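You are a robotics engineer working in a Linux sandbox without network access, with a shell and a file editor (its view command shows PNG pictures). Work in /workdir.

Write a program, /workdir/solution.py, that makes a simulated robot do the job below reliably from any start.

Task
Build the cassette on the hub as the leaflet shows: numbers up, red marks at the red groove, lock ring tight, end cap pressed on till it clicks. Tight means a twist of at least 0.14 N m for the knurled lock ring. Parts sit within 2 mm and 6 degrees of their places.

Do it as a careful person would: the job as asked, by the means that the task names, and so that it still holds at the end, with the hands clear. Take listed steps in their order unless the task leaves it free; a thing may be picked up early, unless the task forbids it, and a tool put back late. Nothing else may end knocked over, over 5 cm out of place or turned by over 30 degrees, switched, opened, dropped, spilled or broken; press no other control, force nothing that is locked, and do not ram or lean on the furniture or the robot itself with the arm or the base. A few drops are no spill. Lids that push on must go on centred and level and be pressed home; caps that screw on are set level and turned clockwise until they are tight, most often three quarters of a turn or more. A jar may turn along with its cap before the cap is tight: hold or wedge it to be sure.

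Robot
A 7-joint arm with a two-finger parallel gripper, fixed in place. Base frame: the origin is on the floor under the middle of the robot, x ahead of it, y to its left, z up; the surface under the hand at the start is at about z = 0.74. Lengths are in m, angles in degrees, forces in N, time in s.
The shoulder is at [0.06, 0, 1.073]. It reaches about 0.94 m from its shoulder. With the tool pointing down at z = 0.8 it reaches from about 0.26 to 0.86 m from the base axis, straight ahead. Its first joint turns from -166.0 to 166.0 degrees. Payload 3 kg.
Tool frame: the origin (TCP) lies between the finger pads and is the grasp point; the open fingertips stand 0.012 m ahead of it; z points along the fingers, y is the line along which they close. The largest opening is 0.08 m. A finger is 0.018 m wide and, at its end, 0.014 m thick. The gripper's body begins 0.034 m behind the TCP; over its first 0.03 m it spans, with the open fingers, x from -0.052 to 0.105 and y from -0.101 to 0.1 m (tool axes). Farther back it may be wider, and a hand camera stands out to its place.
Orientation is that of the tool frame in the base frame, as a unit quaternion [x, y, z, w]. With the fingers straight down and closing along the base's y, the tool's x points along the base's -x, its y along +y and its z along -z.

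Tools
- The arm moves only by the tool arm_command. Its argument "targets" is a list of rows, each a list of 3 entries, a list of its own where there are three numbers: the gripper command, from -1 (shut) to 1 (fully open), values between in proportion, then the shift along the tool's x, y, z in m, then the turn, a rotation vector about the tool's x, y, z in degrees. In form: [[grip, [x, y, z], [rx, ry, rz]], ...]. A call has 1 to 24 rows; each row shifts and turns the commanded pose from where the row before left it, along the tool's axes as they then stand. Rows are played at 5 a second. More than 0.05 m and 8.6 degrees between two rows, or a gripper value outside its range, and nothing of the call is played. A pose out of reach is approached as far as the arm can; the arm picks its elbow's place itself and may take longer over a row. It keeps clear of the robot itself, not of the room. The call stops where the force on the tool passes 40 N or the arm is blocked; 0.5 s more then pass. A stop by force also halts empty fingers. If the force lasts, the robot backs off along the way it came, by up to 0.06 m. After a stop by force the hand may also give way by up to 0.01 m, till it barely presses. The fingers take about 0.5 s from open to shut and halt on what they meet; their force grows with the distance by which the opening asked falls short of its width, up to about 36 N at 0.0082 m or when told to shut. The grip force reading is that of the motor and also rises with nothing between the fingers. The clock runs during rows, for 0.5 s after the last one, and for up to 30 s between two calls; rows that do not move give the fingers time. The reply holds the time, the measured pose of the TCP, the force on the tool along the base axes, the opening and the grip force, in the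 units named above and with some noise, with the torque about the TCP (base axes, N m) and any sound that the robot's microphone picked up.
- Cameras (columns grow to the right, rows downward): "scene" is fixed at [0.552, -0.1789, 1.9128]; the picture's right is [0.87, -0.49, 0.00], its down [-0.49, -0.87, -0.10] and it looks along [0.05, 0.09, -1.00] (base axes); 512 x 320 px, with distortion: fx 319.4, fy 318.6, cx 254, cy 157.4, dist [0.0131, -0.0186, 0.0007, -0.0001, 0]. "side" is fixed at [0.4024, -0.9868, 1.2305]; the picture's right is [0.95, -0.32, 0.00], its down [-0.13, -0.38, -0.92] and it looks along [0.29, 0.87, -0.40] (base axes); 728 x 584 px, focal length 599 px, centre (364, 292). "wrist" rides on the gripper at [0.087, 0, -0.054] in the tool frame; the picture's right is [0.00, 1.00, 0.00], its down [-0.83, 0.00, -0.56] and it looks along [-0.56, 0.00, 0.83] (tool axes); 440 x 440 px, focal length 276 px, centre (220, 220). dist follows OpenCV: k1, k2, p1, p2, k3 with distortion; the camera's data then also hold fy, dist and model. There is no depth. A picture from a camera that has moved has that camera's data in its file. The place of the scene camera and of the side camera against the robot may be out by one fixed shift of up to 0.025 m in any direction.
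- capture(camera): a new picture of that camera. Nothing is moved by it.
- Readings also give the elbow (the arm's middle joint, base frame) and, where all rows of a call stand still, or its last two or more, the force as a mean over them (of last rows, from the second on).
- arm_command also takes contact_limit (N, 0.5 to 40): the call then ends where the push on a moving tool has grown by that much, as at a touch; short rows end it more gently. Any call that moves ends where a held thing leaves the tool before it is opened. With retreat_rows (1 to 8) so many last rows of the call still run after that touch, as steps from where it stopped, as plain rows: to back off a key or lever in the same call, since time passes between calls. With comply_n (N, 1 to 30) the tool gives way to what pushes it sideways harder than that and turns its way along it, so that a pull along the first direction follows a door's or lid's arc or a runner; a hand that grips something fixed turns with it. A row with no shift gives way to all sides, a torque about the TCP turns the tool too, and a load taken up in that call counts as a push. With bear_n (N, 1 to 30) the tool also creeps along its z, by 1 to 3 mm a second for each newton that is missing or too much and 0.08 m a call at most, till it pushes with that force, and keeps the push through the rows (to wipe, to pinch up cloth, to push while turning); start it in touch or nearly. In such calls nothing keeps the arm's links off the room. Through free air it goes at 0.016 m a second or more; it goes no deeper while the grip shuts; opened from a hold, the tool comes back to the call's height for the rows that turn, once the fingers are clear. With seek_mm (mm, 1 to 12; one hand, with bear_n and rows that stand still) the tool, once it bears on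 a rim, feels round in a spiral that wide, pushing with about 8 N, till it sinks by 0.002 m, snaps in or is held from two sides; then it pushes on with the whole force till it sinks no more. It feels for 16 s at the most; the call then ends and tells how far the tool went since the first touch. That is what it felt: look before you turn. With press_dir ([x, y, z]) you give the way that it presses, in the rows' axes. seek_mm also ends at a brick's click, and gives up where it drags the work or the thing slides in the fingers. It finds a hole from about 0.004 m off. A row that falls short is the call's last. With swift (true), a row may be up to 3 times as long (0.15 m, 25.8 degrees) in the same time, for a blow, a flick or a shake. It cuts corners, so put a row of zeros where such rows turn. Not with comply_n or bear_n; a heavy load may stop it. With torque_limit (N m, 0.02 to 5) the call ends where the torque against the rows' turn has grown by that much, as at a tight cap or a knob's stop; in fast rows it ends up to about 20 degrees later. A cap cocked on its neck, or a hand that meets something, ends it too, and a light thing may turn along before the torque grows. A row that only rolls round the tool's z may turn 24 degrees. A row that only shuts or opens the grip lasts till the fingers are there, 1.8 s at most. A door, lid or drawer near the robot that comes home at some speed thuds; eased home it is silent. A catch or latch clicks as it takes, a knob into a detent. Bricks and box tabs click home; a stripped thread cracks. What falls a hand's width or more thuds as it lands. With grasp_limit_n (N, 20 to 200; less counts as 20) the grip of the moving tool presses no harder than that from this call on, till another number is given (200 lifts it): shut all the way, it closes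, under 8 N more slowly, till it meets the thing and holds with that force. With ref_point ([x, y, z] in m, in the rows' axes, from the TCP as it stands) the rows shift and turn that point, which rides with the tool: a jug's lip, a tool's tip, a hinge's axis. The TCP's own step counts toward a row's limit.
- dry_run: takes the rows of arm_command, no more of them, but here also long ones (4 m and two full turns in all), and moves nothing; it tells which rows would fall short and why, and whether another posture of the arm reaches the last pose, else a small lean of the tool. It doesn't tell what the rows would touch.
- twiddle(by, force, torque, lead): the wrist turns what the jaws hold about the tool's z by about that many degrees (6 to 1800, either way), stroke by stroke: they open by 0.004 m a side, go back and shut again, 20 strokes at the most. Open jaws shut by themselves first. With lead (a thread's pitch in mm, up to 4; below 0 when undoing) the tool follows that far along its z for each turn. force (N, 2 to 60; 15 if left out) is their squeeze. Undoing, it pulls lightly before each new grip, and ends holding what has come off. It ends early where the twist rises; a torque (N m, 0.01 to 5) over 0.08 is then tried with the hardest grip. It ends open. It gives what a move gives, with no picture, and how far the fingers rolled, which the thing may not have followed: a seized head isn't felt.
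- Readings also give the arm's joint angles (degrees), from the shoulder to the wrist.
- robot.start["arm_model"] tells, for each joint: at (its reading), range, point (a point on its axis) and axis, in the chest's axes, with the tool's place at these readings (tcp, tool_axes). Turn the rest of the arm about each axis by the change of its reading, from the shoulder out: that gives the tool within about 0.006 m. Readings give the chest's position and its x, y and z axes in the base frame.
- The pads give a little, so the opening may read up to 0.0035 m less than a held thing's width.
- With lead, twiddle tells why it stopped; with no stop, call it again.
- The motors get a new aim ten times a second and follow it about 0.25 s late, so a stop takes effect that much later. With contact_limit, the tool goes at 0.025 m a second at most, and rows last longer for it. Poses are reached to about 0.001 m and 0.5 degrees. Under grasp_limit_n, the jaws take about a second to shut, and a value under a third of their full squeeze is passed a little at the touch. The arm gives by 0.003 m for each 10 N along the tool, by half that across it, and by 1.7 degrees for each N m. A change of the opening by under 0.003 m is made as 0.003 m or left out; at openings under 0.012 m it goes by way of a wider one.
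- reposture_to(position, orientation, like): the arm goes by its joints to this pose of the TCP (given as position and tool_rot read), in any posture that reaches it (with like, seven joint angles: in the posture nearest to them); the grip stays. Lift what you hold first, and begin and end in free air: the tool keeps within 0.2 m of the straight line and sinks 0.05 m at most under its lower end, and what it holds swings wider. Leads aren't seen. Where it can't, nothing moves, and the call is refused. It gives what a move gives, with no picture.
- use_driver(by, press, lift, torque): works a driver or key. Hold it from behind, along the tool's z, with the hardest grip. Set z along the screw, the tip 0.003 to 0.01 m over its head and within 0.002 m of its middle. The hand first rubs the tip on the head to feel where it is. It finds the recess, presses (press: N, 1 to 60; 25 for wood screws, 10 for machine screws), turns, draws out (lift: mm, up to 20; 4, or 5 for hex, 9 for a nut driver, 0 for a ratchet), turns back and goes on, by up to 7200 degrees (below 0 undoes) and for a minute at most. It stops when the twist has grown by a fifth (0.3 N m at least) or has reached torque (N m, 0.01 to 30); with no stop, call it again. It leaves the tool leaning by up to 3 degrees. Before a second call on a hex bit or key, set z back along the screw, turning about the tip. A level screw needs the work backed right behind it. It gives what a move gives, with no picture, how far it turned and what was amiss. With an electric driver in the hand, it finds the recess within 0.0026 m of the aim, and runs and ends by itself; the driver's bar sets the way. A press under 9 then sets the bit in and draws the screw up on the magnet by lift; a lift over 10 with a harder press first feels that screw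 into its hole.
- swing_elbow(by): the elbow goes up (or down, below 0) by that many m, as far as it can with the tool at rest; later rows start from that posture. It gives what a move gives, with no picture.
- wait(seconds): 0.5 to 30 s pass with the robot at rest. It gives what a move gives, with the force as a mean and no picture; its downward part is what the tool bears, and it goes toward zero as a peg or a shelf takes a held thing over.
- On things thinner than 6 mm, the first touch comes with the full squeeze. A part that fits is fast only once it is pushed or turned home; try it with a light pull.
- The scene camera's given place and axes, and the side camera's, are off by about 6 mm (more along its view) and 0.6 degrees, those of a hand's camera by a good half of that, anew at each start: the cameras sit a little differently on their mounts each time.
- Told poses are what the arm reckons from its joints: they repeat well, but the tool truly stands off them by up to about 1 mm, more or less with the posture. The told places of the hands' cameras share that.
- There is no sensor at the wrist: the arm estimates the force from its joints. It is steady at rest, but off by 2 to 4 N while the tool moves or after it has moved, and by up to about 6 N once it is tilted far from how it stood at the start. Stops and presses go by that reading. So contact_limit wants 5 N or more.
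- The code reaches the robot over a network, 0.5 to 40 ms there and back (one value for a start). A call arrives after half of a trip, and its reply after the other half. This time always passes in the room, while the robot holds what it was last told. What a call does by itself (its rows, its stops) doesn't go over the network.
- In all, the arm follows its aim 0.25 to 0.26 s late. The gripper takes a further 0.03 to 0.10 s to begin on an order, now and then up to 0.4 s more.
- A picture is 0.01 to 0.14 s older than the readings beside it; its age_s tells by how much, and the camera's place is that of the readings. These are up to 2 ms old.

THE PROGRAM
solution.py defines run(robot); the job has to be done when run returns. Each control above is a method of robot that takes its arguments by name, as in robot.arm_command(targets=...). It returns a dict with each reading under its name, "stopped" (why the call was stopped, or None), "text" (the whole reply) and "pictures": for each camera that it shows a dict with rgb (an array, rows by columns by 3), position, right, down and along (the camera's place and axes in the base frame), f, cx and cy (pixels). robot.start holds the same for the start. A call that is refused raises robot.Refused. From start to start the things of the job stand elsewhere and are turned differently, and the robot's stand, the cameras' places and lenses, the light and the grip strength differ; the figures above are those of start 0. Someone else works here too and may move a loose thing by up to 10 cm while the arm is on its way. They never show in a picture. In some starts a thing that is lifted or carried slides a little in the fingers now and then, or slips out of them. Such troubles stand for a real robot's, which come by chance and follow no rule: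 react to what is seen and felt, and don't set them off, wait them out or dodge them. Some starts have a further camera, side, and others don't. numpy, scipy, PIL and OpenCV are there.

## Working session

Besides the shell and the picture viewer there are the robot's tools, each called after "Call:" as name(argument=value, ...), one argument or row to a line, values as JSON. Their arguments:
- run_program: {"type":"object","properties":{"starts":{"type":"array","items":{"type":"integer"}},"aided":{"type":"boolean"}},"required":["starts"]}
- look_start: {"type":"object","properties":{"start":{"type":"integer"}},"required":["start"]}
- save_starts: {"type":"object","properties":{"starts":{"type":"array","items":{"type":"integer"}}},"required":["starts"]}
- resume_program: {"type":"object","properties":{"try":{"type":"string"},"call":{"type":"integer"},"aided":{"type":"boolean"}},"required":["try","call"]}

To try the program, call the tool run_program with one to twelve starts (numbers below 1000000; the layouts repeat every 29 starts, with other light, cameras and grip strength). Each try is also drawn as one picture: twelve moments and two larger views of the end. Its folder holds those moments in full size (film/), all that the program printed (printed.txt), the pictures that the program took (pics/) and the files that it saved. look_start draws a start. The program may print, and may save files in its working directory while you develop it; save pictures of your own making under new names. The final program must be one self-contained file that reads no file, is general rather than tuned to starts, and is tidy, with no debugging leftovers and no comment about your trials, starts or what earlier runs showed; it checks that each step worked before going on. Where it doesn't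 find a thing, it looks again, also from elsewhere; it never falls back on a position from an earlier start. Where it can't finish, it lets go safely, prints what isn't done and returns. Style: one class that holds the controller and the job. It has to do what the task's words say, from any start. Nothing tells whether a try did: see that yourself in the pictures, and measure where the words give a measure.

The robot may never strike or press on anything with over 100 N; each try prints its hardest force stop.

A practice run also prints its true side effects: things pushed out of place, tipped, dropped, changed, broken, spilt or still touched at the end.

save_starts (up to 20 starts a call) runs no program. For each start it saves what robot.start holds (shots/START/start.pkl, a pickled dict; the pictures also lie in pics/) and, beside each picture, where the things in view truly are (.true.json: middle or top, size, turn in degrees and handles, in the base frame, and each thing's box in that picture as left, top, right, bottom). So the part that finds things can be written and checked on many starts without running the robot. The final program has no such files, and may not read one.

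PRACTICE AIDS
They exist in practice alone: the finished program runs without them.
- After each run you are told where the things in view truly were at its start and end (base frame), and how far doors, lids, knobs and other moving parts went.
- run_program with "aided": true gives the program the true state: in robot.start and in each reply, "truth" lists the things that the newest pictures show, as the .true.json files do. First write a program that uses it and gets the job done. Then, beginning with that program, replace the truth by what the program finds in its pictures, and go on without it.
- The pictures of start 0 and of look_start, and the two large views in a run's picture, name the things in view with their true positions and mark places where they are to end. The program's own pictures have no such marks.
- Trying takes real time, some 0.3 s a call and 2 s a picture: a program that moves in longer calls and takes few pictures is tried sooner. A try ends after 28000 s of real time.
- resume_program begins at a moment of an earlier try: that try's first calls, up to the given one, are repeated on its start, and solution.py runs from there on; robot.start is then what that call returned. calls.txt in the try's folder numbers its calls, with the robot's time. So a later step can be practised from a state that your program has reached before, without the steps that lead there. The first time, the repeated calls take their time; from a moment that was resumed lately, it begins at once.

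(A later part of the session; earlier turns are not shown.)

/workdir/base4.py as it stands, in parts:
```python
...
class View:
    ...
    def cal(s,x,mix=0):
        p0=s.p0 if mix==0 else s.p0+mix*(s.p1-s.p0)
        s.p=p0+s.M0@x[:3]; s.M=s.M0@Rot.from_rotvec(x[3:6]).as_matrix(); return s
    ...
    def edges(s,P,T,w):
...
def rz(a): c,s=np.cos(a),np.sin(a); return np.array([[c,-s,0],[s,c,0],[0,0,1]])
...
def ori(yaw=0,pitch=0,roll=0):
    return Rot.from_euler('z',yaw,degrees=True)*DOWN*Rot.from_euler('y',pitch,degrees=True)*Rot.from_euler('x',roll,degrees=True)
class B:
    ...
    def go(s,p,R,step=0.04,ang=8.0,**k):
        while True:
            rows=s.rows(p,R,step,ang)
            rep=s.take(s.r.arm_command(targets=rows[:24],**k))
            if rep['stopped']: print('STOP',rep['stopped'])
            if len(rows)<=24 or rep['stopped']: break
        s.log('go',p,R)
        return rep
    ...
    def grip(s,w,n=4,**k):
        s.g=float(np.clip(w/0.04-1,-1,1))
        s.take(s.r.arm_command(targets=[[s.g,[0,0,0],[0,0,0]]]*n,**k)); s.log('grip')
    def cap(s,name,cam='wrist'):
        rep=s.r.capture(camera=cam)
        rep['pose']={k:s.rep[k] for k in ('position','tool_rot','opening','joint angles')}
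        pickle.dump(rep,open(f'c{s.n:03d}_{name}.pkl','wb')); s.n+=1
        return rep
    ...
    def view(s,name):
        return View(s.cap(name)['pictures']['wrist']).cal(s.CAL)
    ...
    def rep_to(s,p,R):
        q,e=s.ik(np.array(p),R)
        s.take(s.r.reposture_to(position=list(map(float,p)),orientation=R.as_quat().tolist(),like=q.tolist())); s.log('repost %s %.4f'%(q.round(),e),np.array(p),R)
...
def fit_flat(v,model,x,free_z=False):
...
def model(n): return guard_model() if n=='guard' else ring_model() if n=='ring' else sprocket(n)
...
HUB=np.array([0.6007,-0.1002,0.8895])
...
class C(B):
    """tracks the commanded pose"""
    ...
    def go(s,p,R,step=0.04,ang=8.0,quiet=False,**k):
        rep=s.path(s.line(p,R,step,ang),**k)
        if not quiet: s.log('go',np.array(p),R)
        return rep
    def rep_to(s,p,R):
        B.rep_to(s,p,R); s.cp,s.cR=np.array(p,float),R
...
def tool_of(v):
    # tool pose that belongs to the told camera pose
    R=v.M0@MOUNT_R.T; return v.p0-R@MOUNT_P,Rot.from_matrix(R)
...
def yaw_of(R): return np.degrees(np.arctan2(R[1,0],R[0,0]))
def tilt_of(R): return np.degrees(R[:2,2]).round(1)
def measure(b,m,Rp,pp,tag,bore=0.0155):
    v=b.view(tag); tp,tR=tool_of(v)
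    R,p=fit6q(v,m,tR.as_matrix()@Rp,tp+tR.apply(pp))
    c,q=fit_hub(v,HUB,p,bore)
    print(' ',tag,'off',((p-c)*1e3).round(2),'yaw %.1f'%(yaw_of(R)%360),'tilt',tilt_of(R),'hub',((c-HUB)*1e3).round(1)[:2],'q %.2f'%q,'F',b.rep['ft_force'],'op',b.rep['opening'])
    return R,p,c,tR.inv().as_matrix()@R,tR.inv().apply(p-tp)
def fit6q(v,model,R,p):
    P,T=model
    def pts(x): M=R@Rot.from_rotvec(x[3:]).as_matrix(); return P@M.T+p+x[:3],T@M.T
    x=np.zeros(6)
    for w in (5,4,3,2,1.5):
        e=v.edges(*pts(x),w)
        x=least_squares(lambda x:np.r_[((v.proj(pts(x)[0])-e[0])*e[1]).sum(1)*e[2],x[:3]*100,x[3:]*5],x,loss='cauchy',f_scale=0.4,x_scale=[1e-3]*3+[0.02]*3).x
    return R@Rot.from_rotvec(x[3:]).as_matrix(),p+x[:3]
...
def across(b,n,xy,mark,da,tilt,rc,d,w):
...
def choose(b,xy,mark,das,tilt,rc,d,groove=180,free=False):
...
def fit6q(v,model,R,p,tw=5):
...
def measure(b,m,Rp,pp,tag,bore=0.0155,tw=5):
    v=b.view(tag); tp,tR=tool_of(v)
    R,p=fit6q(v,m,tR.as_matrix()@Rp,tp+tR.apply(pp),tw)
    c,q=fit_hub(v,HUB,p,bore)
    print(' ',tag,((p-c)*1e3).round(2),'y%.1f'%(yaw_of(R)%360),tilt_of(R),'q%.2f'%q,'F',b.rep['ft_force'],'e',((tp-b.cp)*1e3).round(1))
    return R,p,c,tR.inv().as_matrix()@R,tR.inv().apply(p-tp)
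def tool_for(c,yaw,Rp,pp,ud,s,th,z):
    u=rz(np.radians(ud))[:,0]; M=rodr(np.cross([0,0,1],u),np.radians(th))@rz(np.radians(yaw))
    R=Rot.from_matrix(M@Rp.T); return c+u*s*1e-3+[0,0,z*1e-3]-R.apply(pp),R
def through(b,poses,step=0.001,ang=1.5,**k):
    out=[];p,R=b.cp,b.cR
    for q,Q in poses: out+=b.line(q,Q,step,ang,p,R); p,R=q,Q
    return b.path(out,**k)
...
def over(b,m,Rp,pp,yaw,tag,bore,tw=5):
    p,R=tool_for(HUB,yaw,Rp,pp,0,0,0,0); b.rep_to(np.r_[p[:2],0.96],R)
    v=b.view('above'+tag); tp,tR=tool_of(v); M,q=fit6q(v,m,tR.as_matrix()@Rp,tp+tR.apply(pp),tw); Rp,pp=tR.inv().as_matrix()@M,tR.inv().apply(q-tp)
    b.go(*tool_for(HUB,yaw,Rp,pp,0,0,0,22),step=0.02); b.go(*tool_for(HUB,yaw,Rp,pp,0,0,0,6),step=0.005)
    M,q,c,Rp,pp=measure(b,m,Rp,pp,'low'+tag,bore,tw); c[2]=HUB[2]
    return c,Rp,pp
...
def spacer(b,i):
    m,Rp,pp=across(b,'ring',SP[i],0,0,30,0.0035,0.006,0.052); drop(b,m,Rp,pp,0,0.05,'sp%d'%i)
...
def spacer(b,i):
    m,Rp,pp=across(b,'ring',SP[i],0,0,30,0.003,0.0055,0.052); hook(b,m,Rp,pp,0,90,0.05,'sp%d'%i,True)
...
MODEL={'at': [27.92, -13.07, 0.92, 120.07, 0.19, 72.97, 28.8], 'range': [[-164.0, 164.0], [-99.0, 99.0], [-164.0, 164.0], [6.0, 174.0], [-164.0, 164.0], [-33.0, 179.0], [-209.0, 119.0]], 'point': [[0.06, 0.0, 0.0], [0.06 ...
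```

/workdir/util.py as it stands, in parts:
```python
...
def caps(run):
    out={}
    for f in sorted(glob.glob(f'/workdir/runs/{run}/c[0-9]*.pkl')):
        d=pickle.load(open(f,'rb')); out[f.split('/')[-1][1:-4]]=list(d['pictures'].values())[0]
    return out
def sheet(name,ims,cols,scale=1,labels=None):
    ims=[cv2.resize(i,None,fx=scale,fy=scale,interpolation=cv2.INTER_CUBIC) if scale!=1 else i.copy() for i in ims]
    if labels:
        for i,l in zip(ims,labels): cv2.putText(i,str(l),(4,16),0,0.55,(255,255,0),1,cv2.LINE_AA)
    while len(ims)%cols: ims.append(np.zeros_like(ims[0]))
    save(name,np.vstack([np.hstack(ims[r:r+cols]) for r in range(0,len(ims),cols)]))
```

Call:
resume_program(
  try="015_start0",
  call=258,
  aided=true,
)

```text
start 0: the program ran to its end; ended at 282 s after 14 calls; force stops 0; side effects: gear is still touched; picture: runs/016_start0/film.png
truly, at the start (base frame, m): spoke guard middle [0.693, 0.269, 0.765], turned -95.0 degrees; gold shim middle [0.586, 0.198, 0.765], turned -95.0 degrees; thirty-two tooth sprocket middle [0.681, -0.313, 0.765], turned -108.0 degrees; black spacer middle [0.439, 0.071, 0.765], turned -95.0 degrees; twenty-nine tooth sprocket middle [0.688, 0.104, 0.765], turned -45.0 degrees; black spacer middle [0.446, 0.146, 0.765], turned -95.0 degrees; twenty-six tooth sprocket middle [0.741, -0.457, 0.765], turned -53.0 degrees; black spacer middle [0.447, -0.317, 0.765], turned -73.0 degrees; twenty-three tooth sprocket middle [0.542, 0.102, 0.765], turned -120.0 degrees; black spacer middle [0.469, -0.389, 0.765], turned -73.0 degrees; twenty tooth sprocket middle [0.624, -0.519, 0.765], turned -13.0 degrees; black spacer middle [0.491, -0.461, 0.765], turned -73.0 degrees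; eighteen tooth sprocket middle [0.552, 0.312, 0.765], turned -65.0 degrees; black spacer middle [0.513, -0.532, 0.765], turned -73.0 degrees; sixteen tooth sprocket middle [0.538, -0.309, 0.765], turned -128.0 degrees; black spacer middle [0.459, 0.29, 0.765], turned -95.0 degrees
truly, at the end (base frame, m): spoke guard middle [0.6, -0.1, 0.85], turned -60.0 degrees; thirty-two tooth sprocket middle [0.6, -0.1, 0.855], turned -90.0 degrees; twenty-nine tooth sprocket middle [0.6, -0.1, 0.859], turned -90.0 degrees; black spacer middle [0.6, -0.101, 0.861], turned -93.0 degrees; twenty-six tooth sprocket middle [0.6, -0.1, 0.863], turned -90.0 degrees; black spacer middle [0.6, -0.101, 0.87], turned -73.0 degrees; twenty-three tooth sprocket middle [0.6, -0.1, 0.868], turned -90.0 degrees; black spacer middle [0.469, -0.389, 0.765], turned -73.0 degrees; twenty tooth sprocket middle [0.594, -0.1, 0.888], turned -59.0 degrees; black spacer middle [0.491, -0.461, 0.765], turned -73.0 degrees; eighteen tooth sprocket middle [0.552, 0.312, 0.765], turned -65.0 degrees; black spacer middle [0.513, -0.532, 0.765], turned -73.0 degrees; sixteen tooth sprocket middle [0.538, -0.309, 0.765], turned -128.0 degrees; black spacer middle [0.6, -0.101, 0.865], turned -92.0 degrees; fourteen tooth sprocket middle [0.501, 0.211, 0.765], turned -80.0 degrees; twelve tooth sprocket middle [0.577, -0.418, 0.766], turned -93.0 degrees
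0.0727 22.1
  low20 [0.15 0.03 6.77] y180.2 [-0. -0.] q0.81 F [-0.5, -0.2, 1.2] e [ 0.5 -0.2  1. ]
err 0 0
  push [ 0.18 -0.43  1.37] y180.3 [ 3.7 -2.3] q0.93 F [-1.0, 1.4, 2.8] e [ 0.6 -0.5  0.2]
  in [ 0.26 -0.   -1.12] y180.1 [ 0.7 -0.1] q0.92 F [-2.3, 0.2, 1.6] e [0.4 0.  0.5]
  op 0.0725
STOP stopped in row 8: the held thing left the tool; the commanded pose is now the measured one
  low [ 0.41 -1.51  7.79] y180.4 [ 0.6 -0.5] q0.71 F [-0.1, 0.6, 1.1] e [ 0.4 -0.1  0.4]
[([0.594, -0.1, 0.888], -59.0, 27)]
```

```bash
cd /workdir && sed -n '/^def run/,$p' runs/006_start0/solution.py; grep -n "^grip\|^fit\|in hand" runs/006_start0/printed.txt | cut -c1-150 | tail -22; ls runs/006_start0/*20*.pkl; grep -n "0\.07[0-9]" runs/006_start0/printed.txt | grep -v 0.0799 | cut -c1-170 | head -20
```

```text
def run(robot):
    b=B(robot); b.model=robot.start['arm_model']
    h=pick(b,'guard',(0.693,0.269),175,(0,0),-180,0,0.063,0.007); place(b,*h,0.063,'guard')
    h=pick(b,'ring',(0.586,0.198),180,(0,0),-180,0,0.05,0.008); place(b,*h,0.05,'shim')
    h=pick(b,32,(0.682,-0.314),162,(0.037,0),-180,0,0.013,0.007); place(b,*h,0.013,'32')
    h=pick(b,'ring',(0.470,-0.390),180,(0,0),-180,0,0.05,0.008); place(b,*h,0.05,'sp')
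    h=pick(b,29,(0.688,0.104),225,(0,0),-180,0,0.052,0.007); place(b,*h,0.052,'29')
    m,Rp,pp=pick(b,23,(0.542,0.102),150,rz(np.radians(15))[:2,:2]@[0.0395,0],-165,0,0.08,0.005)
    inhand(b,m,Rp,pp,'23'); b.cap('23','side'); b.take(robot.wait(seconds=10)); inhand(b,m,Rp,pp,'23')
    place(b,m,Rp,pp,0.08,'23')
    m,Rp,pp=pick(b,20,(0.625,-0.520),257,rz(np.radians(-90))[:2,:2]@[0.025,0],-270,0,0.08,0.005)
    inhand(b,m,Rp,pp,'20'); b.cap('20','side'); b.take(robot.wait(seconds=10)); inhand(b,m,Rp,pp,'20')
    place(b,m,Rp,pp,0.08,'20')
74:grip t 75.2 [0.4693, -0.3881, 0.7745]  F [-0.4, -0.8, 0.2] T [0.14, -0.15, 0.1] op 0.0414 36.2 [-26.1, 34.0, -15.8, 121.9, 19.9, 26.5, -57.0]
79:in hand shift [ 0.36 -0.47  0.23] turn [ 0.24 -0.13  0.  ] 0.87
85:grip t 86.6 [0.6, -0.1001, 0.9034]  F [-1.7, -0.9, 0.3] T [0.36, -0.39, 0.17] op 0.0504 0.1 [-1.5, 14.4, -9.0, 127.0, 3.2, 39.0, -12.5]
91:grip t 93.5 [0.6878, 0.1052, 0.9697]  F [-1.1, -1.1, -0.1] T [0.32, -0.33, 0.0] op 0.0504 0.0 [5.3, 21.2, 4.6, 105.3, -2.2, 53.7, -34.0]
93:fit [0.6901 0.1046 0.766 ] 224.8 0.68
96:grip t 98.3 [0.6897, 0.1047, 0.7723]  F [-1.8, -0.6, -0.2] T [0.17, -0.28, 0.14] op 0.043 35.5 [6.0, 41.5, 3.5, 105.2, -4.4, 33.5, -32.6]
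101:in hand shift [ 0.98  0.31 -0.06] turn [-0.05  0.17  0.49] 0.58
107:grip t 109.2 [0.5995, -0.1001, 0.9038]  F [0.4, -1.4, 0.6] T [0.19, 0.01, 0.11] op 0.052 0.1 [-4.7, 14.3, -5.8, 126.9, 2.2, 39.4, -12.0]
113:grip t 114.0 [0.5048, 0.1113, 0.9704]  F [-0.4, -0.6, 0.8] T [0.27, -0.06, 0.14] op 0.0799 0.2 [7.4, -6.9, 6.6, 142.9, 1.2, 43.7, 28.1]
115:fit [0.5443 0.1023 0.766 ] 149.8 0.86
118:grip t 118.9 [0.5041, 0.1133, 0.7712]  F [-4.3, 0.7, 0.2] T [0.16, -0.13, 0.18] op 0.0 27.8 [9.8, 23.1, 3.5, 143.0, -5.9, 14.5, 33.9]
121:in hand shift [0.66 0.83 0.45] turn [ 1.27 -0.98 -0.19] 0.09
122:in hand shift [-2.65  0.22  0.39] turn [2.48 0.06 0.19] 0.12
125:in hand shift [-6.17 -1.77  1.83] turn [-2.15  1.27  1.11] 0.12
131:grip t 140.9 [0.5668, -0.1081, 0.8985]  F [-0.2, -0.7, -0.4] T [0.31, -0.06, 0.13] op 0.0799 0.0 [-4.9, 10.3, -7.3, 134.3, 6.2, 34.8, -31.1]
137:grip t 147.3 [0.6001, -0.5146, 0.9693]  F [0.3, -1.3, 1.1] T [0.31, -0.14, 0.08] op 0.0799 0.0 [-30.4, 43.4, -19.5, 71.4, 14.6, 67.3, -37.5]
139:fit [ 0.6251 -0.5195  0.766 ] 257.0 0.87
142:grip t 152.0 [0.6009, -0.5133, 0.7702]  F [-0.8, -0.1, 0.3] T [0.23, -0.01, 0.02] op 0.0752 35.7 [-31.4, 60.6, -17.2, 71.4, 19.2, 50.8, -39.4]
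145:in hand shift [ 1.8  -0.81 -2.19] turn [1.65 1.21 0.68] 0.27
146:in hand shift [ 1.63 -0.57 -0.32] turn [-3.38  0.11  0.27] 0.24
149:in hand shift [ 0.73  2.12 -0.25] turn [ 3.11 -2.49  1.47] 0.25
156:grip t 176.1 [0.6009, -0.0771, 0.9022]  F [-1.7, -1.8, 0.9] T [0.28, -0.1, 0.04] op 0.0797 0.0 [17.6, 16.2, -25.1, 126.1, 5.4, 41.6, 80.7]
runs/006_start0/c020_in32.pkl
runs/006_start0/c051_hover20.pkl
runs/006_start0/c052_closed20.pkl
runs/006_start0/c053_20.pkl
runs/006_start0/c054_20.pkl
runs/006_start0/c055_20.pkl
runs/006_start0/c056_above20.pkl
runs/006_start0/c057_low20.pkl
runs/006_start0/c058_in20.pkl
runs/006_start0/c059_rel20.pkl
runs/006_start0/c060_after20.pkl
runs/006_start0/c061_after20.pkl
142:grip t 152.0 [0.6009, -0.5133, 0.7702]  F [-0.8, -0.1, 0.3] T [0.23, -0.01, 0.02] op 0.0752 35.7 [-31.4, 60.6, -17.2, 71.4, 19.2, 50.8, -39.4]
143:go t 153.7 [0.6016, -0.5139, 0.7907] err [ 0.9  0.  -0.3] 0.20 F [-1.0, -0.9, -0.6] T [0.13, -0.14, 0.0] op 0.0725 35.7 [-31.2, 58.4, -17.5, 72.2, 18.7, 52.2, -39.2]
144:go t 155.2 [0.6, -0.514, 0.8708] err [-0.7 -0.1  0.8] 0.47 F [-1.7, -0.6, -0.5] T [0.24, -0.17, 0.06] op 0.0725 34.9 [-30.7, 50.4, -18.5, 74.1, 17.1, 58.3, -38.9]
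147:go t 167.4 [0.6001, -0.5136, 0.9704] err [0.2 0.5 0.4] 0.11 F [-0.5, 1.0, 0.2] T [0.07, -0.2, 0.08] op 0.0725 35.6 [-30.4, 43.5, -19.6, 71.0, 14.8, 68.0, -37.5]
148:go t 170.9 [0.5999, -0.0758, 0.9693] err [-1.4 -0.6 -0.7] 0.37 F [-1.2, -1.0, -0.4] T [0.37, -0.31, 0.05] op 0.0725 35.7 [14.4, 7.4, -22.6, 125.9, 3.8, 47.4, 79.0]
151:go t 172.6 [0.6022, -0.0773, 0.9071] err [ 0.8 -0.1  8.4] 0.68 F [-1.3, -1.1, 0.7] T [0.19, -0.25, 0.04] op 0.0 26.6 [17.4, 15.7, -25.1, 125.9, 5.8, 41.9, 80.1]
152:go t 173.3 [0.6017, -0.077, 0.9022] err [0.3 0.2 4.5] 0.39 F [-5.3, -0.5, 11.0] T [0.14, -0.26, 0.1] op 0.0 27.0 [17.6, 16.2, -25.2, 126.2, 5.4, 41.1, 80.6]
154:go t 174.5 [0.6016, -0.0769, 0.9023] err [ 0.2  0.3 17.6] 0.23 F [-2.1, -0.5, 2.9] T [0.21, -0.23, 0.1] op 0.0 26.6 [17.6, 16.2, -25.1, 126.1, 5.4, 41.4, 80.6]
156:grip t 176.1 [0.6009, -0.0771, 0.9022]  F [-1.7, -1.8, 0.9] T [0.28, -0.1, 0.04] op 0.0797 0.0 [17.6, 16.2, -25.1, 126.1, 5.4, 41.6, 80.7]
```

```bash
cd /workdir && sed -n '240,250p' runs/015_start0/calls.txt | tr '\n' ';'; cat base4.py > solution.py; cat >> solution.py <<'E'
def run(robot):
    b=C(robot); b.model=MODEL; m=model(20); x=np.r_[0.624,-0.5194,0.7655,np.radians(257)]
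    def pose(x,rc,d,tilt):
        a=x[3]+np.radians(240); R=ori(np.degrees(a),tilt)
        return x[:3]+rz(a)@[rc*1e-3,0,-d*1e-3]-R.apply([-0.009,0,0.012]),R
    p,R=pose(x,23.5,-20,30); b.go([b.cp[0],b.cp[1],0.97],b.cR); b.rep_to(np.r_[p[:2],0.95],R)
    for tilt,rc,w in ((30,23.7,0.010),(30,25,0.010),(38,23.4,0.010),(38,24.7,0.010)):
        b.grip(w,3); b.go(*pose(x,rc,-6,tilt),step=0.02)
        x=fit_flat(b.view('hover'),m,x,True)
        through(b,[pose(x,rc,3.5,tilt)]); v=b.view('down'); tp,tR=tool_of(v); y=fit_flat(v,m,x,True)
        q=(tp+tR.apply([-0.009,0,0.012])-y[:3])@rz(y[3]+np.radians(240)); print(tilt,rc,'corner',(q*1e3).round(2),'F',b.rep['ft_force'],'op',b.rep['opening'])
        b.grip(0.003,4); print('  op',b.rep['opening'],b.rep['finger_force'])
        Rp=tR.inv().as_matrix()@rz(y[3]); pp=tR.inv().apply(y[:3]-tp)
        through(b,[pose(x,rc,-4,tilt)]); v=b.view('up'); tp,tR=tool_of(v); M,q=fit6q(v,m,tR.as_matrix()@Rp,tp+tR.apply(pp)); print('  up',((q-x[:3])*1e3).round(1),tilt_of(M),'op',b.rep['opening'])
        through(b,[pose(x,rc,0.5,tilt)]); b.grip(w,3); through(b,[pose(x,rc,-6,tilt)],step=0.003)
E
```

```text
240 248.5 s arm_command;241 248.6 s capture;242 249.8 s arm_command;243 251.2 s arm_command;244 251.2 s capture;245 252.8 s arm_command;246 255.8 s reposture_to;247 256.9 s arm_command;248 259.2 s arm_command;249 259.3 s capture;250 260.1 s arm_command;
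```

Call:
resume_program(
  try="015_start0",
  call=244,
)

```text
start 0: the program ran to its end; ended at 309 s after 46 calls; force stops 0; side effects: none; picture: runs/017_start0/film.png
truly, at the start (base frame, m): spoke guard middle [0.693, 0.269, 0.765], turned -95.0 degrees; gold shim middle [0.586, 0.198, 0.765], turned -95.0 degrees; thirty-two tooth sprocket middle [0.681, -0.313, 0.765], turned -108.0 degrees; black spacer middle [0.439, 0.071, 0.765], turned -95.0 degrees; twenty-nine tooth sprocket middle [0.688, 0.104, 0.765], turned -45.0 degrees; black spacer middle [0.446, 0.146, 0.765], turned -95.0 degrees; twenty-six tooth sprocket middle [0.741, -0.457, 0.765], turned -53.0 degrees; black spacer middle [0.447, -0.317, 0.765], turned -73.0 degrees; twenty-three tooth sprocket middle [0.542, 0.102, 0.765], turned -120.0 degrees; black spacer middle [0.469, -0.389, 0.765], turned -73.0 degrees; twenty tooth sprocket middle [0.624, -0.519, 0.765], turned -13.0 degrees; black spacer middle [0.491, -0.461, 0.765], turned -73.0 degrees; eighteen tooth sprocket middle [0.552, 0.312, 0.765], turned -65.0 degrees; black spacer middle [0.513, -0.532, 0.765], turned -73.0 degrees; sixteen tooth sprocket middle [0.538, -0.309, 0.765], turned -128.0 degrees; black spacer middle [0.459, 0.29, 0.765], turned -95.0 degrees
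truly, at the end (base frame, m): spoke guard middle [0.6, -0.1, 0.85], turned -60.0 degrees; thirty-two tooth sprocket middle [0.6, -0.1, 0.855], turned -90.0 degrees; twenty-nine tooth sprocket middle [0.6, -0.1, 0.859], turned -90.0 degrees; black spacer middle [0.6, -0.101, 0.861], turned -93.0 degrees; twenty-six tooth sprocket middle [0.6, -0.1, 0.863], turned -90.0 degrees; black spacer middle [0.6, -0.101, 0.87], turned -73.0 degrees; twenty-three tooth sprocket middle [0.6, -0.1, 0.868], turned -90.0 degrees; black spacer middle [0.469, -0.389, 0.765], turned -73.0 degrees; twenty tooth sprocket middle [0.624, -0.518, 0.765], turned -12.0 degrees; black spacer middle [0.491, -0.461, 0.765], turned -73.0 degrees; eighteen tooth sprocket middle [0.552, 0.312, 0.765], turned -65.0 degrees; black spacer middle [0.513, -0.532, 0.765], turned -73.0 degrees; sixteen tooth sprocket middle [0.538, -0.309, 0.765], turned -128.0 degrees; black spacer middle [0.6, -0.101, 0.865], turned -92.0 degrees; fourteen tooth sprocket middle [0.501, 0.211, 0.765], turned -80.0 degrees; twelve tooth sprocket middle [0.577, -0.418, 0.766], turned -93.0 degrees
fit [ 0.624  -0.52    0.7657] 257.0 0.83
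fit [ 0.6245 -0.5197  0.7657] 257.0 0.79
30 23.7 corner [23.03  0.25 -1.01] F [-2.0, -1.3, 4.4] op 0.0099
  op 0.0059 22.3
  up [ 0.6 -1.   4. ] [ 1.3 -1.1] op 0.0059
fit [ 0.6235 -0.52    0.7658] 258.1 0.83
fit [ 0.6235 -0.5199  0.7655] 258.0 0.78
30 25 corner [23.75 -0.13 -1.33] F [-2.2, -0.9, 4.6] op 0.0097
  op 0.0059 21.7
  up [0.2 0.1 5.7] [-1.  1.] op 0.0059
fit [ 0.6235 -0.5218  0.7668] 259.4 0.81
fit [ 0.6236 -0.5197  0.7708] 260.2 0.58
38 23.4 corner [20.75  1.34 -4.75] F [-2.3, 0.2, 5.2] op 0.0099
  op 0.0038 0.6
  up [0.6 3.5 7.2] [9.4 7. ] op 0.0038
fit [ 0.624  -0.5199  0.7656] 259.7 0.3
fit [ 0.6257 -0.5204  0.7657] 260.9 0.38
38 24.7 corner [25.08 -0.34 -1.6 ] F [-3.0, -1.3, 4.7] op 0.0095
  op 0.0059 22.6
  up [ 0.3 -0.   5.7] [-0.9  1.4] op 0.0059
```

```bash
cd /workdir && cat > sv.py <<'E'
from base4 import *
from util import *
c=caps('017_start0'); m=model(20)
ks=list(c)
R=rz(np.radians(257)); p=np.r_[0.624,-0.5194,0.7655]
for k in ks:
    v=View(c[k]).cal(B.CAL); M,q=fit6q(v,m,R,p+[0,0,0.004*('up' in k)]); M,q=fit6q(v,m,M,q); tp,tR=tool_of(v)
    cor=(tp+tR.apply([-0.009,0,0.012])-q)@M@rz(np.radians(240))
    print(k,((q-p)*1e3).round(1),tilt_of(M),round(yaw_of(M)%360,1),'corner',(cor*1e3).round(2),v.edges(m[0]@M.T+q,m[1]@M.T,1.5)[2].mean().round(2))
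ks=[k for k in ks if 'hover' not in k]
sheet('sv',[c[k]['rgb'][170:400,100:340] for k in ks],4,2,ks)
E
python sv.py
```

```text
000_hover [ 0.  -0.6  0.2] [-0.   0.2] 257.1 corner [23.12 -0.16  6.24] 0.83
001_down [ 0.5 -0.3  0.2] [-0.1  0.3] 257.1 corner [23.02  0.25 -0.9 ] 0.79
002_up [ 0.6 -1.6  4.2] [ 1.3 -1.1] 257.2 corner [23.81 -0.29 -0.76] 0.78
003_hover [-0.5 -0.6  0.4] [0.  0.1] 258.1 corner [23.54 -0.89  5.83] 0.83
004_down [-0.5 -0.4  0.1] [-0.2  0.4] 258.0 corner [23.75 -0.12 -1.18] 0.78
005_up [-0.3 -0.5  6. ] [-1.  1.] 258.3 corner [24.27 -0.28 -0.96] 0.78
006_hover [-0.5 -2.4  1.3] [0.  0.2] 259.4 corner [22.74 -1.54  6.12] 0.81
007_down [-0.4 -0.3  3.2] [-4.8  7.3] 259.7 corner [20.92  1.34  0.34] 0.77
008_up [ 0.3 -0.2  0.3] [0.8 0.4] 255.5 corner [21.37  3.81  5.46] 0.31
009_hover [-0.2 -0.4 -0.1] [-5.3  3.9] 255.3 corner [20.88  3.63 10.59] 0.28
010_down [ 0.4  0.  -0.2] [-2.3  3.3] 258.3 corner [23.48  0.72  0.35] 0.31
011_up [ 0.4 -0.5  5.8] [-0.9  1.4] 259.9 corner [23.93 -0.3  -1.32] 0.81
```

View /workdir/tmp/sv.png

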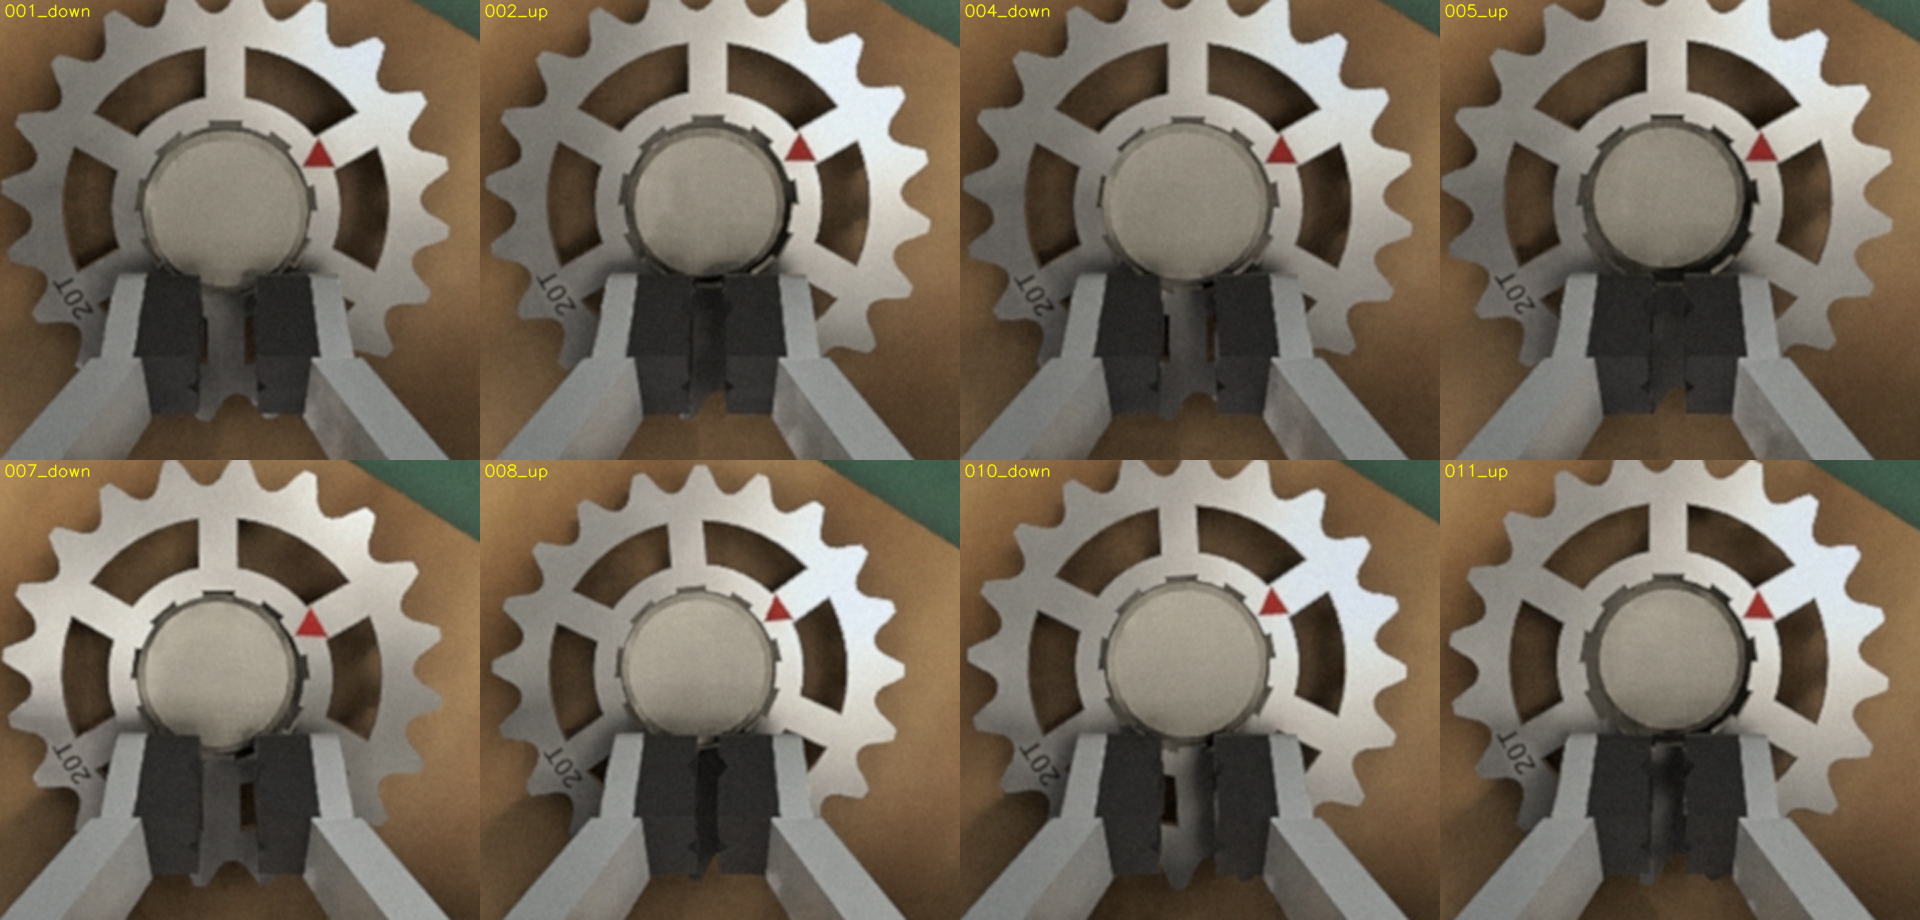

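```bash
cd /workdir && cat base4.py > solution.py; cat >> solution.py <<'E'
def run(robot):
    b=C(robot); b.model=MODEL; m=model(20); M=rz(np.radians(257)); q=np.r_[0.624,-0.5194,0.7655]; COR=[-0.009,0,0.012]
    def pose(M,q,rc,d,tilt):
        a=np.radians(yaw_of(M)+240); R=ori(np.degrees(a),tilt)
        return q+rz(a)@[rc*1e-3,0,-d*1e-3]-R.apply(COR),R
    def see(tag):
        v=b.view(tag); tp,tR=tool_of(v); M2,q2=fit6q(v,m,M,q); M2,q2=fit6q(v,m,M2,q2)
        print('  ',tag,'corner',((tp+tR.apply(COR)-q2)@M2@rz(np.radians(240))*1e3).round(2),'part',((q2-q)*1e3).round(1),tilt_of(M2),'F',b.rep['ft_force'][2],'op',b.rep['opening']); return M2,q2
    p,R=pose(M,q,23.5,-20,30); b.go([b.cp[0],b.cp[1],0.97],b.cR); b.rep_to(np.r_[p[:2],0.95],R); b.grip(0.010,3)
    for tilt,rc in ((30,25),(30,26),(30,27),(30,28),(36,25),(36,26),(36,27)):
        print(tilt,rc); b.go(*pose(M,q,rc,-4,tilt),step=0.02)
        v=b.view('hover'); M,q=fit6q(v,m,M,q); M,q=fit6q(v,m,M,q)
        through(b,[pose(M,q,rc,2,tilt)]); see('d2')
        through(b,[pose(M,q,rc,3.5,tilt)]); see('d3.5')
        through(b,[pose(M,q,rc,-4,tilt)],step=0.003)
E
```

```text
(no output)
```

Call:
resume_program(
  try="015_start0",
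  call=244,
)

```text
start 0: the program ran to its end; ended at 295 s after 52 calls; force stops 0; side effects: gear is still touched; picture: runs/018_start0/film.png
truly, at the start (base frame, m): spoke guard middle [0.693, 0.269, 0.765], turned -95.0 degrees; gold shim middle [0.586, 0.198, 0.765], turned -95.0 degrees; thirty-two tooth sprocket middle [0.681, -0.313, 0.765], turned -108.0 degrees; black spacer middle [0.439, 0.071, 0.765], turned -95.0 degrees; twenty-nine tooth sprocket middle [0.688, 0.104, 0.765], turned -45.0 degrees; black spacer middle [0.446, 0.146, 0.765], turned -95.0 degrees; twenty-six tooth sprocket middle [0.741, -0.457, 0.765], turned -53.0 degrees; black spacer middle [0.447, -0.317, 0.765], turned -73.0 degrees; twenty-three tooth sprocket middle [0.542, 0.102, 0.765], turned -120.0 degrees; black spacer middle [0.469, -0.389, 0.765], turned -73.0 degrees; twenty tooth sprocket middle [0.624, -0.519, 0.765], turned -13.0 degrees; black spacer middle [0.491, -0.461, 0.765], turned -73.0 degrees; eighteen tooth sprocket middle [0.552, 0.312, 0.765], turned -65.0 degrees; black spacer middle [0.513, -0.532, 0.765], turned -73.0 degrees; sixteen tooth sprocket middle [0.538, -0.309, 0.765], turned -128.0 degrees; black spacer middle [0.459, 0.29, 0.765], turned -95.0 degrees
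truly, at the end (base frame, m): spoke guard middle [0.6, -0.1, 0.85], turned -60.0 degrees; thirty-two tooth sprocket middle [0.6, -0.1, 0.855], turned -90.0 degrees; twenty-nine tooth sprocket middle [0.6, -0.1, 0.859], turned -90.0 degrees; twenty-six tooth sprocket middle [0.6, -0.1, 0.863], turned -90.0 degrees; black spacer middle [0.6, -0.101, 0.87], turned -73.0 degrees; twenty-three tooth sprocket middle [0.6, -0.1, 0.868], turned -90.0 degrees; black spacer middle [0.469, -0.388, 0.765], turned -73.0 degrees; twenty tooth sprocket middle [0.622, -0.518, 0.768], turned -14.0 degrees; black spacer middle [0.49, -0.46, 0.765], turned -73.0 degrees; eighteen tooth sprocket middle [0.552, 0.312, 0.765], turned -65.0 degrees; black spacer middle [0.512, -0.532, 0.765], turned -73.0 degrees; sixteen tooth sprocket middle [0.538, -0.308, 0.765], turned -128.0 degrees; fourteen tooth sprocket middle [0.501, 0.211, 0.765], turned -80.0 degrees; twelve tooth sprocket middle [0.576, -0.417, 0.766], turned -93.0 degrees; knurled lock ring middle [0.454, -0.049, 0.747], turned 76.0 degrees; red end cap middle [0.429, -0.16, 0.75], turned 10.0 degrees
30 25
   d2 corner [ 2.374e+01 -2.000e-02 -1.000e+00] part [-0.4  0.4 -0.3] [-0.   0.2] F 1.7 op 0.0099
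   d3.5 corner [23.68 -0.05 -1.22] part [-0.5  0.3 -0.3] [-0.2  0.3] F 5.1 op 0.0097
30 26
   d2 corner [23.99 -0.12 -1.15] part [-0.6  0.3 -0. ] [-0.   0.2] F 2.3 op 0.0097
   d3.5 corner [23.96 -0.1  -1.29] part [-0.6  0.2  0.2] [-0.6  0.5] F 5.3 op 0.0097
30 27
   d2 corner [24.78  0.2  -0.47] part [-0.3  0.  -0.8] [2.2 1.3] F 0.4 op 0.0095
   d3.5 corner [24.81  0.24 -0.67] part [-0.3 -0.2 -1.4] [0.7 2.1] F 1.2 op 0.0095
30 28
   d2 corner [25.34  0.3  -0.33] part [-0.6 -0.2 -1.2] [2.6 2. ] F 2.4 op 0.0095
   d3.5 corner [25.31  0.27 -0.23] part [-0.7 -0.3 -1.8] [1.1 3.5] F 3.0 op 0.0095
36 25
   d2 corner [23.3  -0.55 -1.26] part [-0.2 -0.   1.8] [-0.4  0.7] F 3.4 op 0.0099
   d3.5 corner [23.64 -0.54 -1.59] part [ 0.  -0.   2.6] [-1.7  2.4] F 5.3 op 0.0097
36 26
   d2 corner [24.03 -0.33 -0.98] part [-0.8 -0.1 -0.1] [-0.   0.2] F 2.6 op 0.0097
   d3.5 corner [24.14 -0.62 -1.37] part [-0.8 -0.2  0.3] [-0.6  1.6] F 4.3 op 0.0097
36 27
   d2 corner [25.16 -0.57  0.26] part [ 0.2  0.3 -1.5] [-3.3 -1.9] F 0.4 op 0.0097
   d3.5 corner [25.05 -0.52 -0.16] part [ 0.2  0.3 -1.8] [-3.1 -0.4] F 1.3 op 0.0097
```

```bash
cd /workdir && cat base4.py > solution.py; cat >> solution.py <<'E'
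def run(robot):
    b=C(robot); b.model=MODEL; m=model(20); M=rz(np.radians(257)); q=np.r_[0.624,-0.5194,0.7655]; COR=[-0.009,0,0.012]; da=240
    def pose(M,q,rc,d,tilt=32):
        a=np.radians(yaw_of(M)+da); R=ori(np.degrees(a),tilt)
        return q+rz(a)@[rc*1e-3,0,-d*1e-3]-R.apply(COR),R
    def see(tag):
        v=b.view(tag); tp,tR=tool_of(v); M2,q2=fit6q(v,m,M,q); M2,q2=fit6q(v,m,M2,q2)
        print('  ',tag,'corner',((tp+tR.apply(COR)-q2)@M2@rz(np.radians(da))*1e3).round(2),'part',((q2-q)*1e3).round(1),tilt_of(M2),'F',b.rep['ft_force'][2],'op',b.rep['opening']); return tR.inv().as_matrix()@M2,tR.inv().apply(q2-tp)
    p,R=pose(M,q,23.5,-20); b.go([b.cp[0],b.cp[1],0.97],b.cR); b.rep_to(np.r_[p[:2],0.95],R); b.grip(0.010,3)
    b.go(*pose(M,q,24.3,-4),step=0.02)
    v=b.view('hover'); M,q=fit6q(v,m,M,q); M,q=fit6q(v,m,M,q)
    through(b,[pose(M,q,24.3,3)]); see('down'); b.grip(0.003,4); Rp,pp=see('closed')
    b.go(b.cp+[0,0,0.008],b.cR,step=0.002); b.go([b.cp[0],b.cp[1],0.97],b.cR,step=0.02)
    c,Rp,pp=over(b,m,Rp,pp,180,'20',0.0155); ud=180+da; u=rz(np.radians(ud))
    for ex,ey in ((0,0),(0,0.6),(0,-0.6),(0.6,0),(-0.6,0),(0,1.0),(0,-1.0)):
        print('err',ex,ey)
        T=lambda *a:tool_for(c+u@[ex*1e-3,ey*1e-3,0],180,Rp,pp,ud,*a)
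        through(b,[T(1.2,5,5),T(1.2,5,2.2),T(-0.7,5,2.0)]); measure(b,m,Rp,pp,'push')
        through(b,[T(-0.6,0,-0.7),T(-0.2,0,-1.5)]); M,q,c2,Rp2,pp2=measure(b,m,Rp,pp,'in')
        if b.rep['opening']<0.005: break
        through(b,[T(0,0,6)]); M,q,c,Rp,pp=measure(b,m,Rp2,pp2,'low'); c[2]=HUB[2]
        if b.rep['opening']<0.005: break
    print(b.rep['opening'])
E
```

```text
(no output)
```

Call:
resume_program(
  try="015_start0",
  call=244,
)

```text
start 0: the program ran to its end; ended at 311 s after 46 calls; force stops 0; side effects: none; picture: runs/019_start0/film.png
truly, at the start (base frame, m): spoke guard middle [0.693, 0.269, 0.765], turned -95.0 degrees; gold shim middle [0.586, 0.198, 0.765], turned -95.0 degrees; thirty-two tooth sprocket middle [0.681, -0.313, 0.765], turned -108.0 degrees; black spacer middle [0.439, 0.071, 0.765], turned -95.0 degrees; twenty-nine tooth sprocket middle [0.688, 0.104, 0.765], turned -45.0 degrees; black spacer middle [0.446, 0.146, 0.765], turned -95.0 degrees; twenty-six tooth sprocket middle [0.741, -0.457, 0.765], turned -53.0 degrees; black spacer middle [0.447, -0.317, 0.765], turned -73.0 degrees; twenty-three tooth sprocket middle [0.542, 0.102, 0.765], turned -120.0 degrees; black spacer middle [0.469, -0.389, 0.765], turned -73.0 degrees; twenty tooth sprocket middle [0.624, -0.519, 0.765], turned -13.0 degrees; black spacer middle [0.491, -0.461, 0.765], turned -73.0 degrees; eighteen tooth sprocket middle [0.552, 0.312, 0.765], turned -65.0 degrees; black spacer middle [0.513, -0.532, 0.765], turned -73.0 degrees; sixteen tooth sprocket middle [0.538, -0.309, 0.765], turned -128.0 degrees; black spacer middle [0.459, 0.29, 0.765], turned -95.0 degrees
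truly, at the end (base frame, m): spoke guard middle [0.6, -0.1, 0.85], turned -60.0 degrees; thirty-two tooth sprocket middle [0.6, -0.1, 0.855], turned -90.0 degrees; twenty-nine tooth sprocket middle [0.6, -0.1, 0.859], turned -90.0 degrees; twenty-six tooth sprocket middle [0.6, -0.1, 0.863], turned -90.0 degrees; black spacer middle [0.6, -0.101, 0.87], turned -73.0 degrees; twenty-three tooth sprocket middle [0.6, -0.1, 0.868], turned -90.0 degrees; black spacer middle [0.469, -0.389, 0.765], turned -73.0 degrees; twenty tooth sprocket middle [0.6, -0.1, 0.872], turned -90.0 degrees; black spacer middle [0.491, -0.461, 0.765], turned -73.0 degrees; eighteen tooth sprocket middle [0.552, 0.312, 0.765], turned -65.0 degrees; black spacer middle [0.513, -0.532, 0.765], turned -73.0 degrees; sixteen tooth sprocket middle [0.538, -0.309, 0.765], turned -128.0 degrees; fourteen tooth sprocket middle [0.501, 0.211, 0.765], turned -80.0 degrees; twelve tooth sprocket middle [0.577, -0.418, 0.766], turned -93.0 degrees; knurled lock ring middle [0.454, -0.049, 0.747], turned 76.0 degrees; red end cap middle [0.429, -0.16, 0.75], turned 10.0 degrees
   down corner [23.74 -0.36 -1.34] part [ 0.3 -0.1 -0.6] [0.  0.2] F 3.6 op 0.0099
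   closed corner [24.56 -0.28 -1.14] part [ 1.2 -0.3 -0.3] [-0.6  0.7] F 3.8 op 0.0059
  low20 [ 0.25 -0.27  6.32] y179.8 [-0.1 -0.7] q0.68 F [-0.9, -1.6, 2.3] e [ 0.  -0.9  0.7]
err 0 0
  push [ 0.06 -0.15  1.7 ] y179.7 [2.4 4.2] q0.82 F [-1.8, 0.7, 1.9] e [ 0.4  0.3 -0. ]
  in [-0.13 -0.33 -1.  ] y179.9 [-1.2  0.1] q0.72 F [-1.6, -1.4, 1.1] e [ 0.3 -0.1  0.5]
  low [ 0.51 -0.68  6.63] y179.9 [-1.3  0. ] q0.60 F [-1.3, -0.9, 0.9] e [ 0.5 -0.9  0.6]
err 0 0.6
  push [ 0.01 -0.08  1.72] y179.9 [2.5 3.6] q0.83 F [0.7, -0.6, 0.7] e [0.9 0.2 0.5]
  in [-0.1  -0.29 -1.16] y180.1 [ 0.  -0.7] q0.72 F [0.4, 0.1, 1.3] e [ 0.3 -0.3  0.4]
  low [-0.06 -0.43  6.13] y180.0 [-0.  -0.5] q0.63 F [-1.5, -1.1, -0.7] e [ 0.5 -0.6  0.4]
err 0 -0.6
  push [ 0.05 -0.2   2.04] y179.1 [2.5 3.5] q0.80 F [-0.6, 0.9, 1.1] e [0.1 0.4 0.5]
  in [-0.02  0.06  0.42] y178.9 [1.4 3.8] q0.63 F [-5.2, 1.7, 3.3] e [-0.   0.4  0.7]
  low [ 0.07 -0.47 -0.5 ] y178.8 [ -4.4 -10.8] q0.74 F [-4.0, -1.0, -0.4] e [-0.3 -0.5 -1. ]
err 0.6 0
  push [ 0.04 -0.21 -0.52] y180.0 [-1.5 -3.3] q0.94 F [-1.7, -2.2, 0.8] e [ 0.4 -0.5  0.8]
  in [-0.02 -0.1  -3.72] y179.7 [-3.9 -7.7] q0.87 F [-2.8, -1.9, 1.3] e [-0.2 -1.   0.9]
  low [-0.23 -0.34 -1.31] y179.4 [ -7.1 -12. ] q0.82 F [-2.7, -3.9, -4.0] e [-0.6 -1.6 -1.8]
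err -0.6 0
  push [-0.3  -0.05 -0.64] y180.6 [-1.2  3. ] q0.85 F [-2.6, 2.0, 1.9] e [0.5 0.9 1.1]
  in [ 0.06 -0.11 -4.56] y179.7 [-4.6 -6.6] q0.82 F [-4.0, -0.5, 2.0] e [0.5 0.4 0.8]
STOP stopped in row 7: the held thing left the tool; the commanded pose is now the measured one
  low [-0.51 -2.18  3.24] y178.4 [ 0.9 -7.7] q0.90 F [-1.8, -2.4, 1.7] e [ 0.1 -1.   0.5]
0.002
```

```bash
cd /workdir && tail -2 runs/019_start0/calls.txt; cat >> base4.py <<'E'
def hook(b,m,Rp,pp,yaw,ud,w,tag,ring=False,end=-2.2,up=0):
    bore,tw=(0.017,100) if ring else (0.0155,5)
    c,Rp,pp=over(b,m,Rp,pp,yaw,tag,bore,tw,up); T=lambda *a:tool_for(c,yaw,Rp,pp,ud,*a)
    for i in range(3):
        through(b,[T(1.2,5,5+up),T(1.2,5,2.2+up),T(-0.7,5,2.0+up)])
        if not ring: measure(b,m,Rp,pp,'push'+tag,bore,tw)
        through(b,[T(-0.6,0,-0.7+up),T(-0.2,0,end)]); M,q,c2,Rp2,pp2=measure(b,m,Rp,pp,'in'+tag,bore,tw)
        if q[2]-c2[2]<(up+1)*1e-3 and b.p[2]-b.cp[2]<0.002: break
        through(b,[T(0,0,6+up)]); M,q,c,Rp,pp=measure(b,m,Rp2,pp2,'low'+tag,bore,tw); c[2]=HUB[2]
    else: raise SystemExit
    finish(b,m,yaw,w,tag)
def over(b,m,Rp,pp,yaw,tag,bore,tw=5,up=0):
    p,R=tool_for(HUB,yaw,Rp,pp,0,0,0,0); b.rep_to(np.r_[p[:2],0.96],R)
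    v=b.view('above'+tag); tp,tR=tool_of(v); M,q=fit6q(v,m,tR.as_matrix()@Rp,tp+tR.apply(pp),tw); Rp,pp=tR.inv().as_matrix()@M,tR.inv().apply(q-tp)
    b.go(*tool_for(HUB,yaw,Rp,pp,0,0,0,22),step=0.02); b.go(*tool_for(HUB,yaw,Rp,pp,0,0,0,6+up),step=0.005)
    M,q,c,Rp,pp=measure(b,m,Rp,pp,'low'+tag,bore,tw); c[2]=HUB[2]
    return c,Rp,pp
def small(b,n,xy,mark,das,rc,d,w,end=-2.2,tilt=30,up=0):
    da=choose(b,xy,mark,das,tilt,rc,d)
    m,Rp,pp=across(b,n,xy,mark,da,tilt,rc,d,w); hook(b,m,Rp,pp,180,180+da+90,w,str(n),end=end,up=up)
def finish(b,m,yaw,w,tag,side=False):
    b.grip(w,3); b.go(b.cp+[0,0,0.03],b.cR,step=0.01); b.view('after'+tag)
    print('  ',[(t['name'][:12],t['centre'],t['yaw'],t['tilt']) for t in sorted(b.rep.get('truth',[]),key=lambda t:t['centre'][2])][-1:])
E
cat base4.py > solution.py; cat >> solution.py <<'E'
def run(robot):
    b=C(robot); b.model=MODEL; b.g=-0.7
    spacer(b,4)
    small(b,18,(0.552,0.312),205,range(15,360,30),0.005,0.009,0.08); spacer(b,5)
    small(b,16,(0.538,-0.309),142,range(0,360,20),0.004,0.007,0.078); spacer(b,6)
    small(b,14,(0.501,0.211),190,range(0,360,20),0.0025,0.005,0.07)
    small(b,12,(0.577,-0.418),177,range(0,360,20),0.002,0.004,0.062,end=0.5,up=2.3)
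    b.cap('end','side'); b.cap('end','scene')
    for t in b.r.capture(camera='wrist')['truth']: print(t['name'],t['centre'],t['size'],t['foot_top_z'])
E
```

```text
289 311.2 s arm_command
290 311.2 s capture
```

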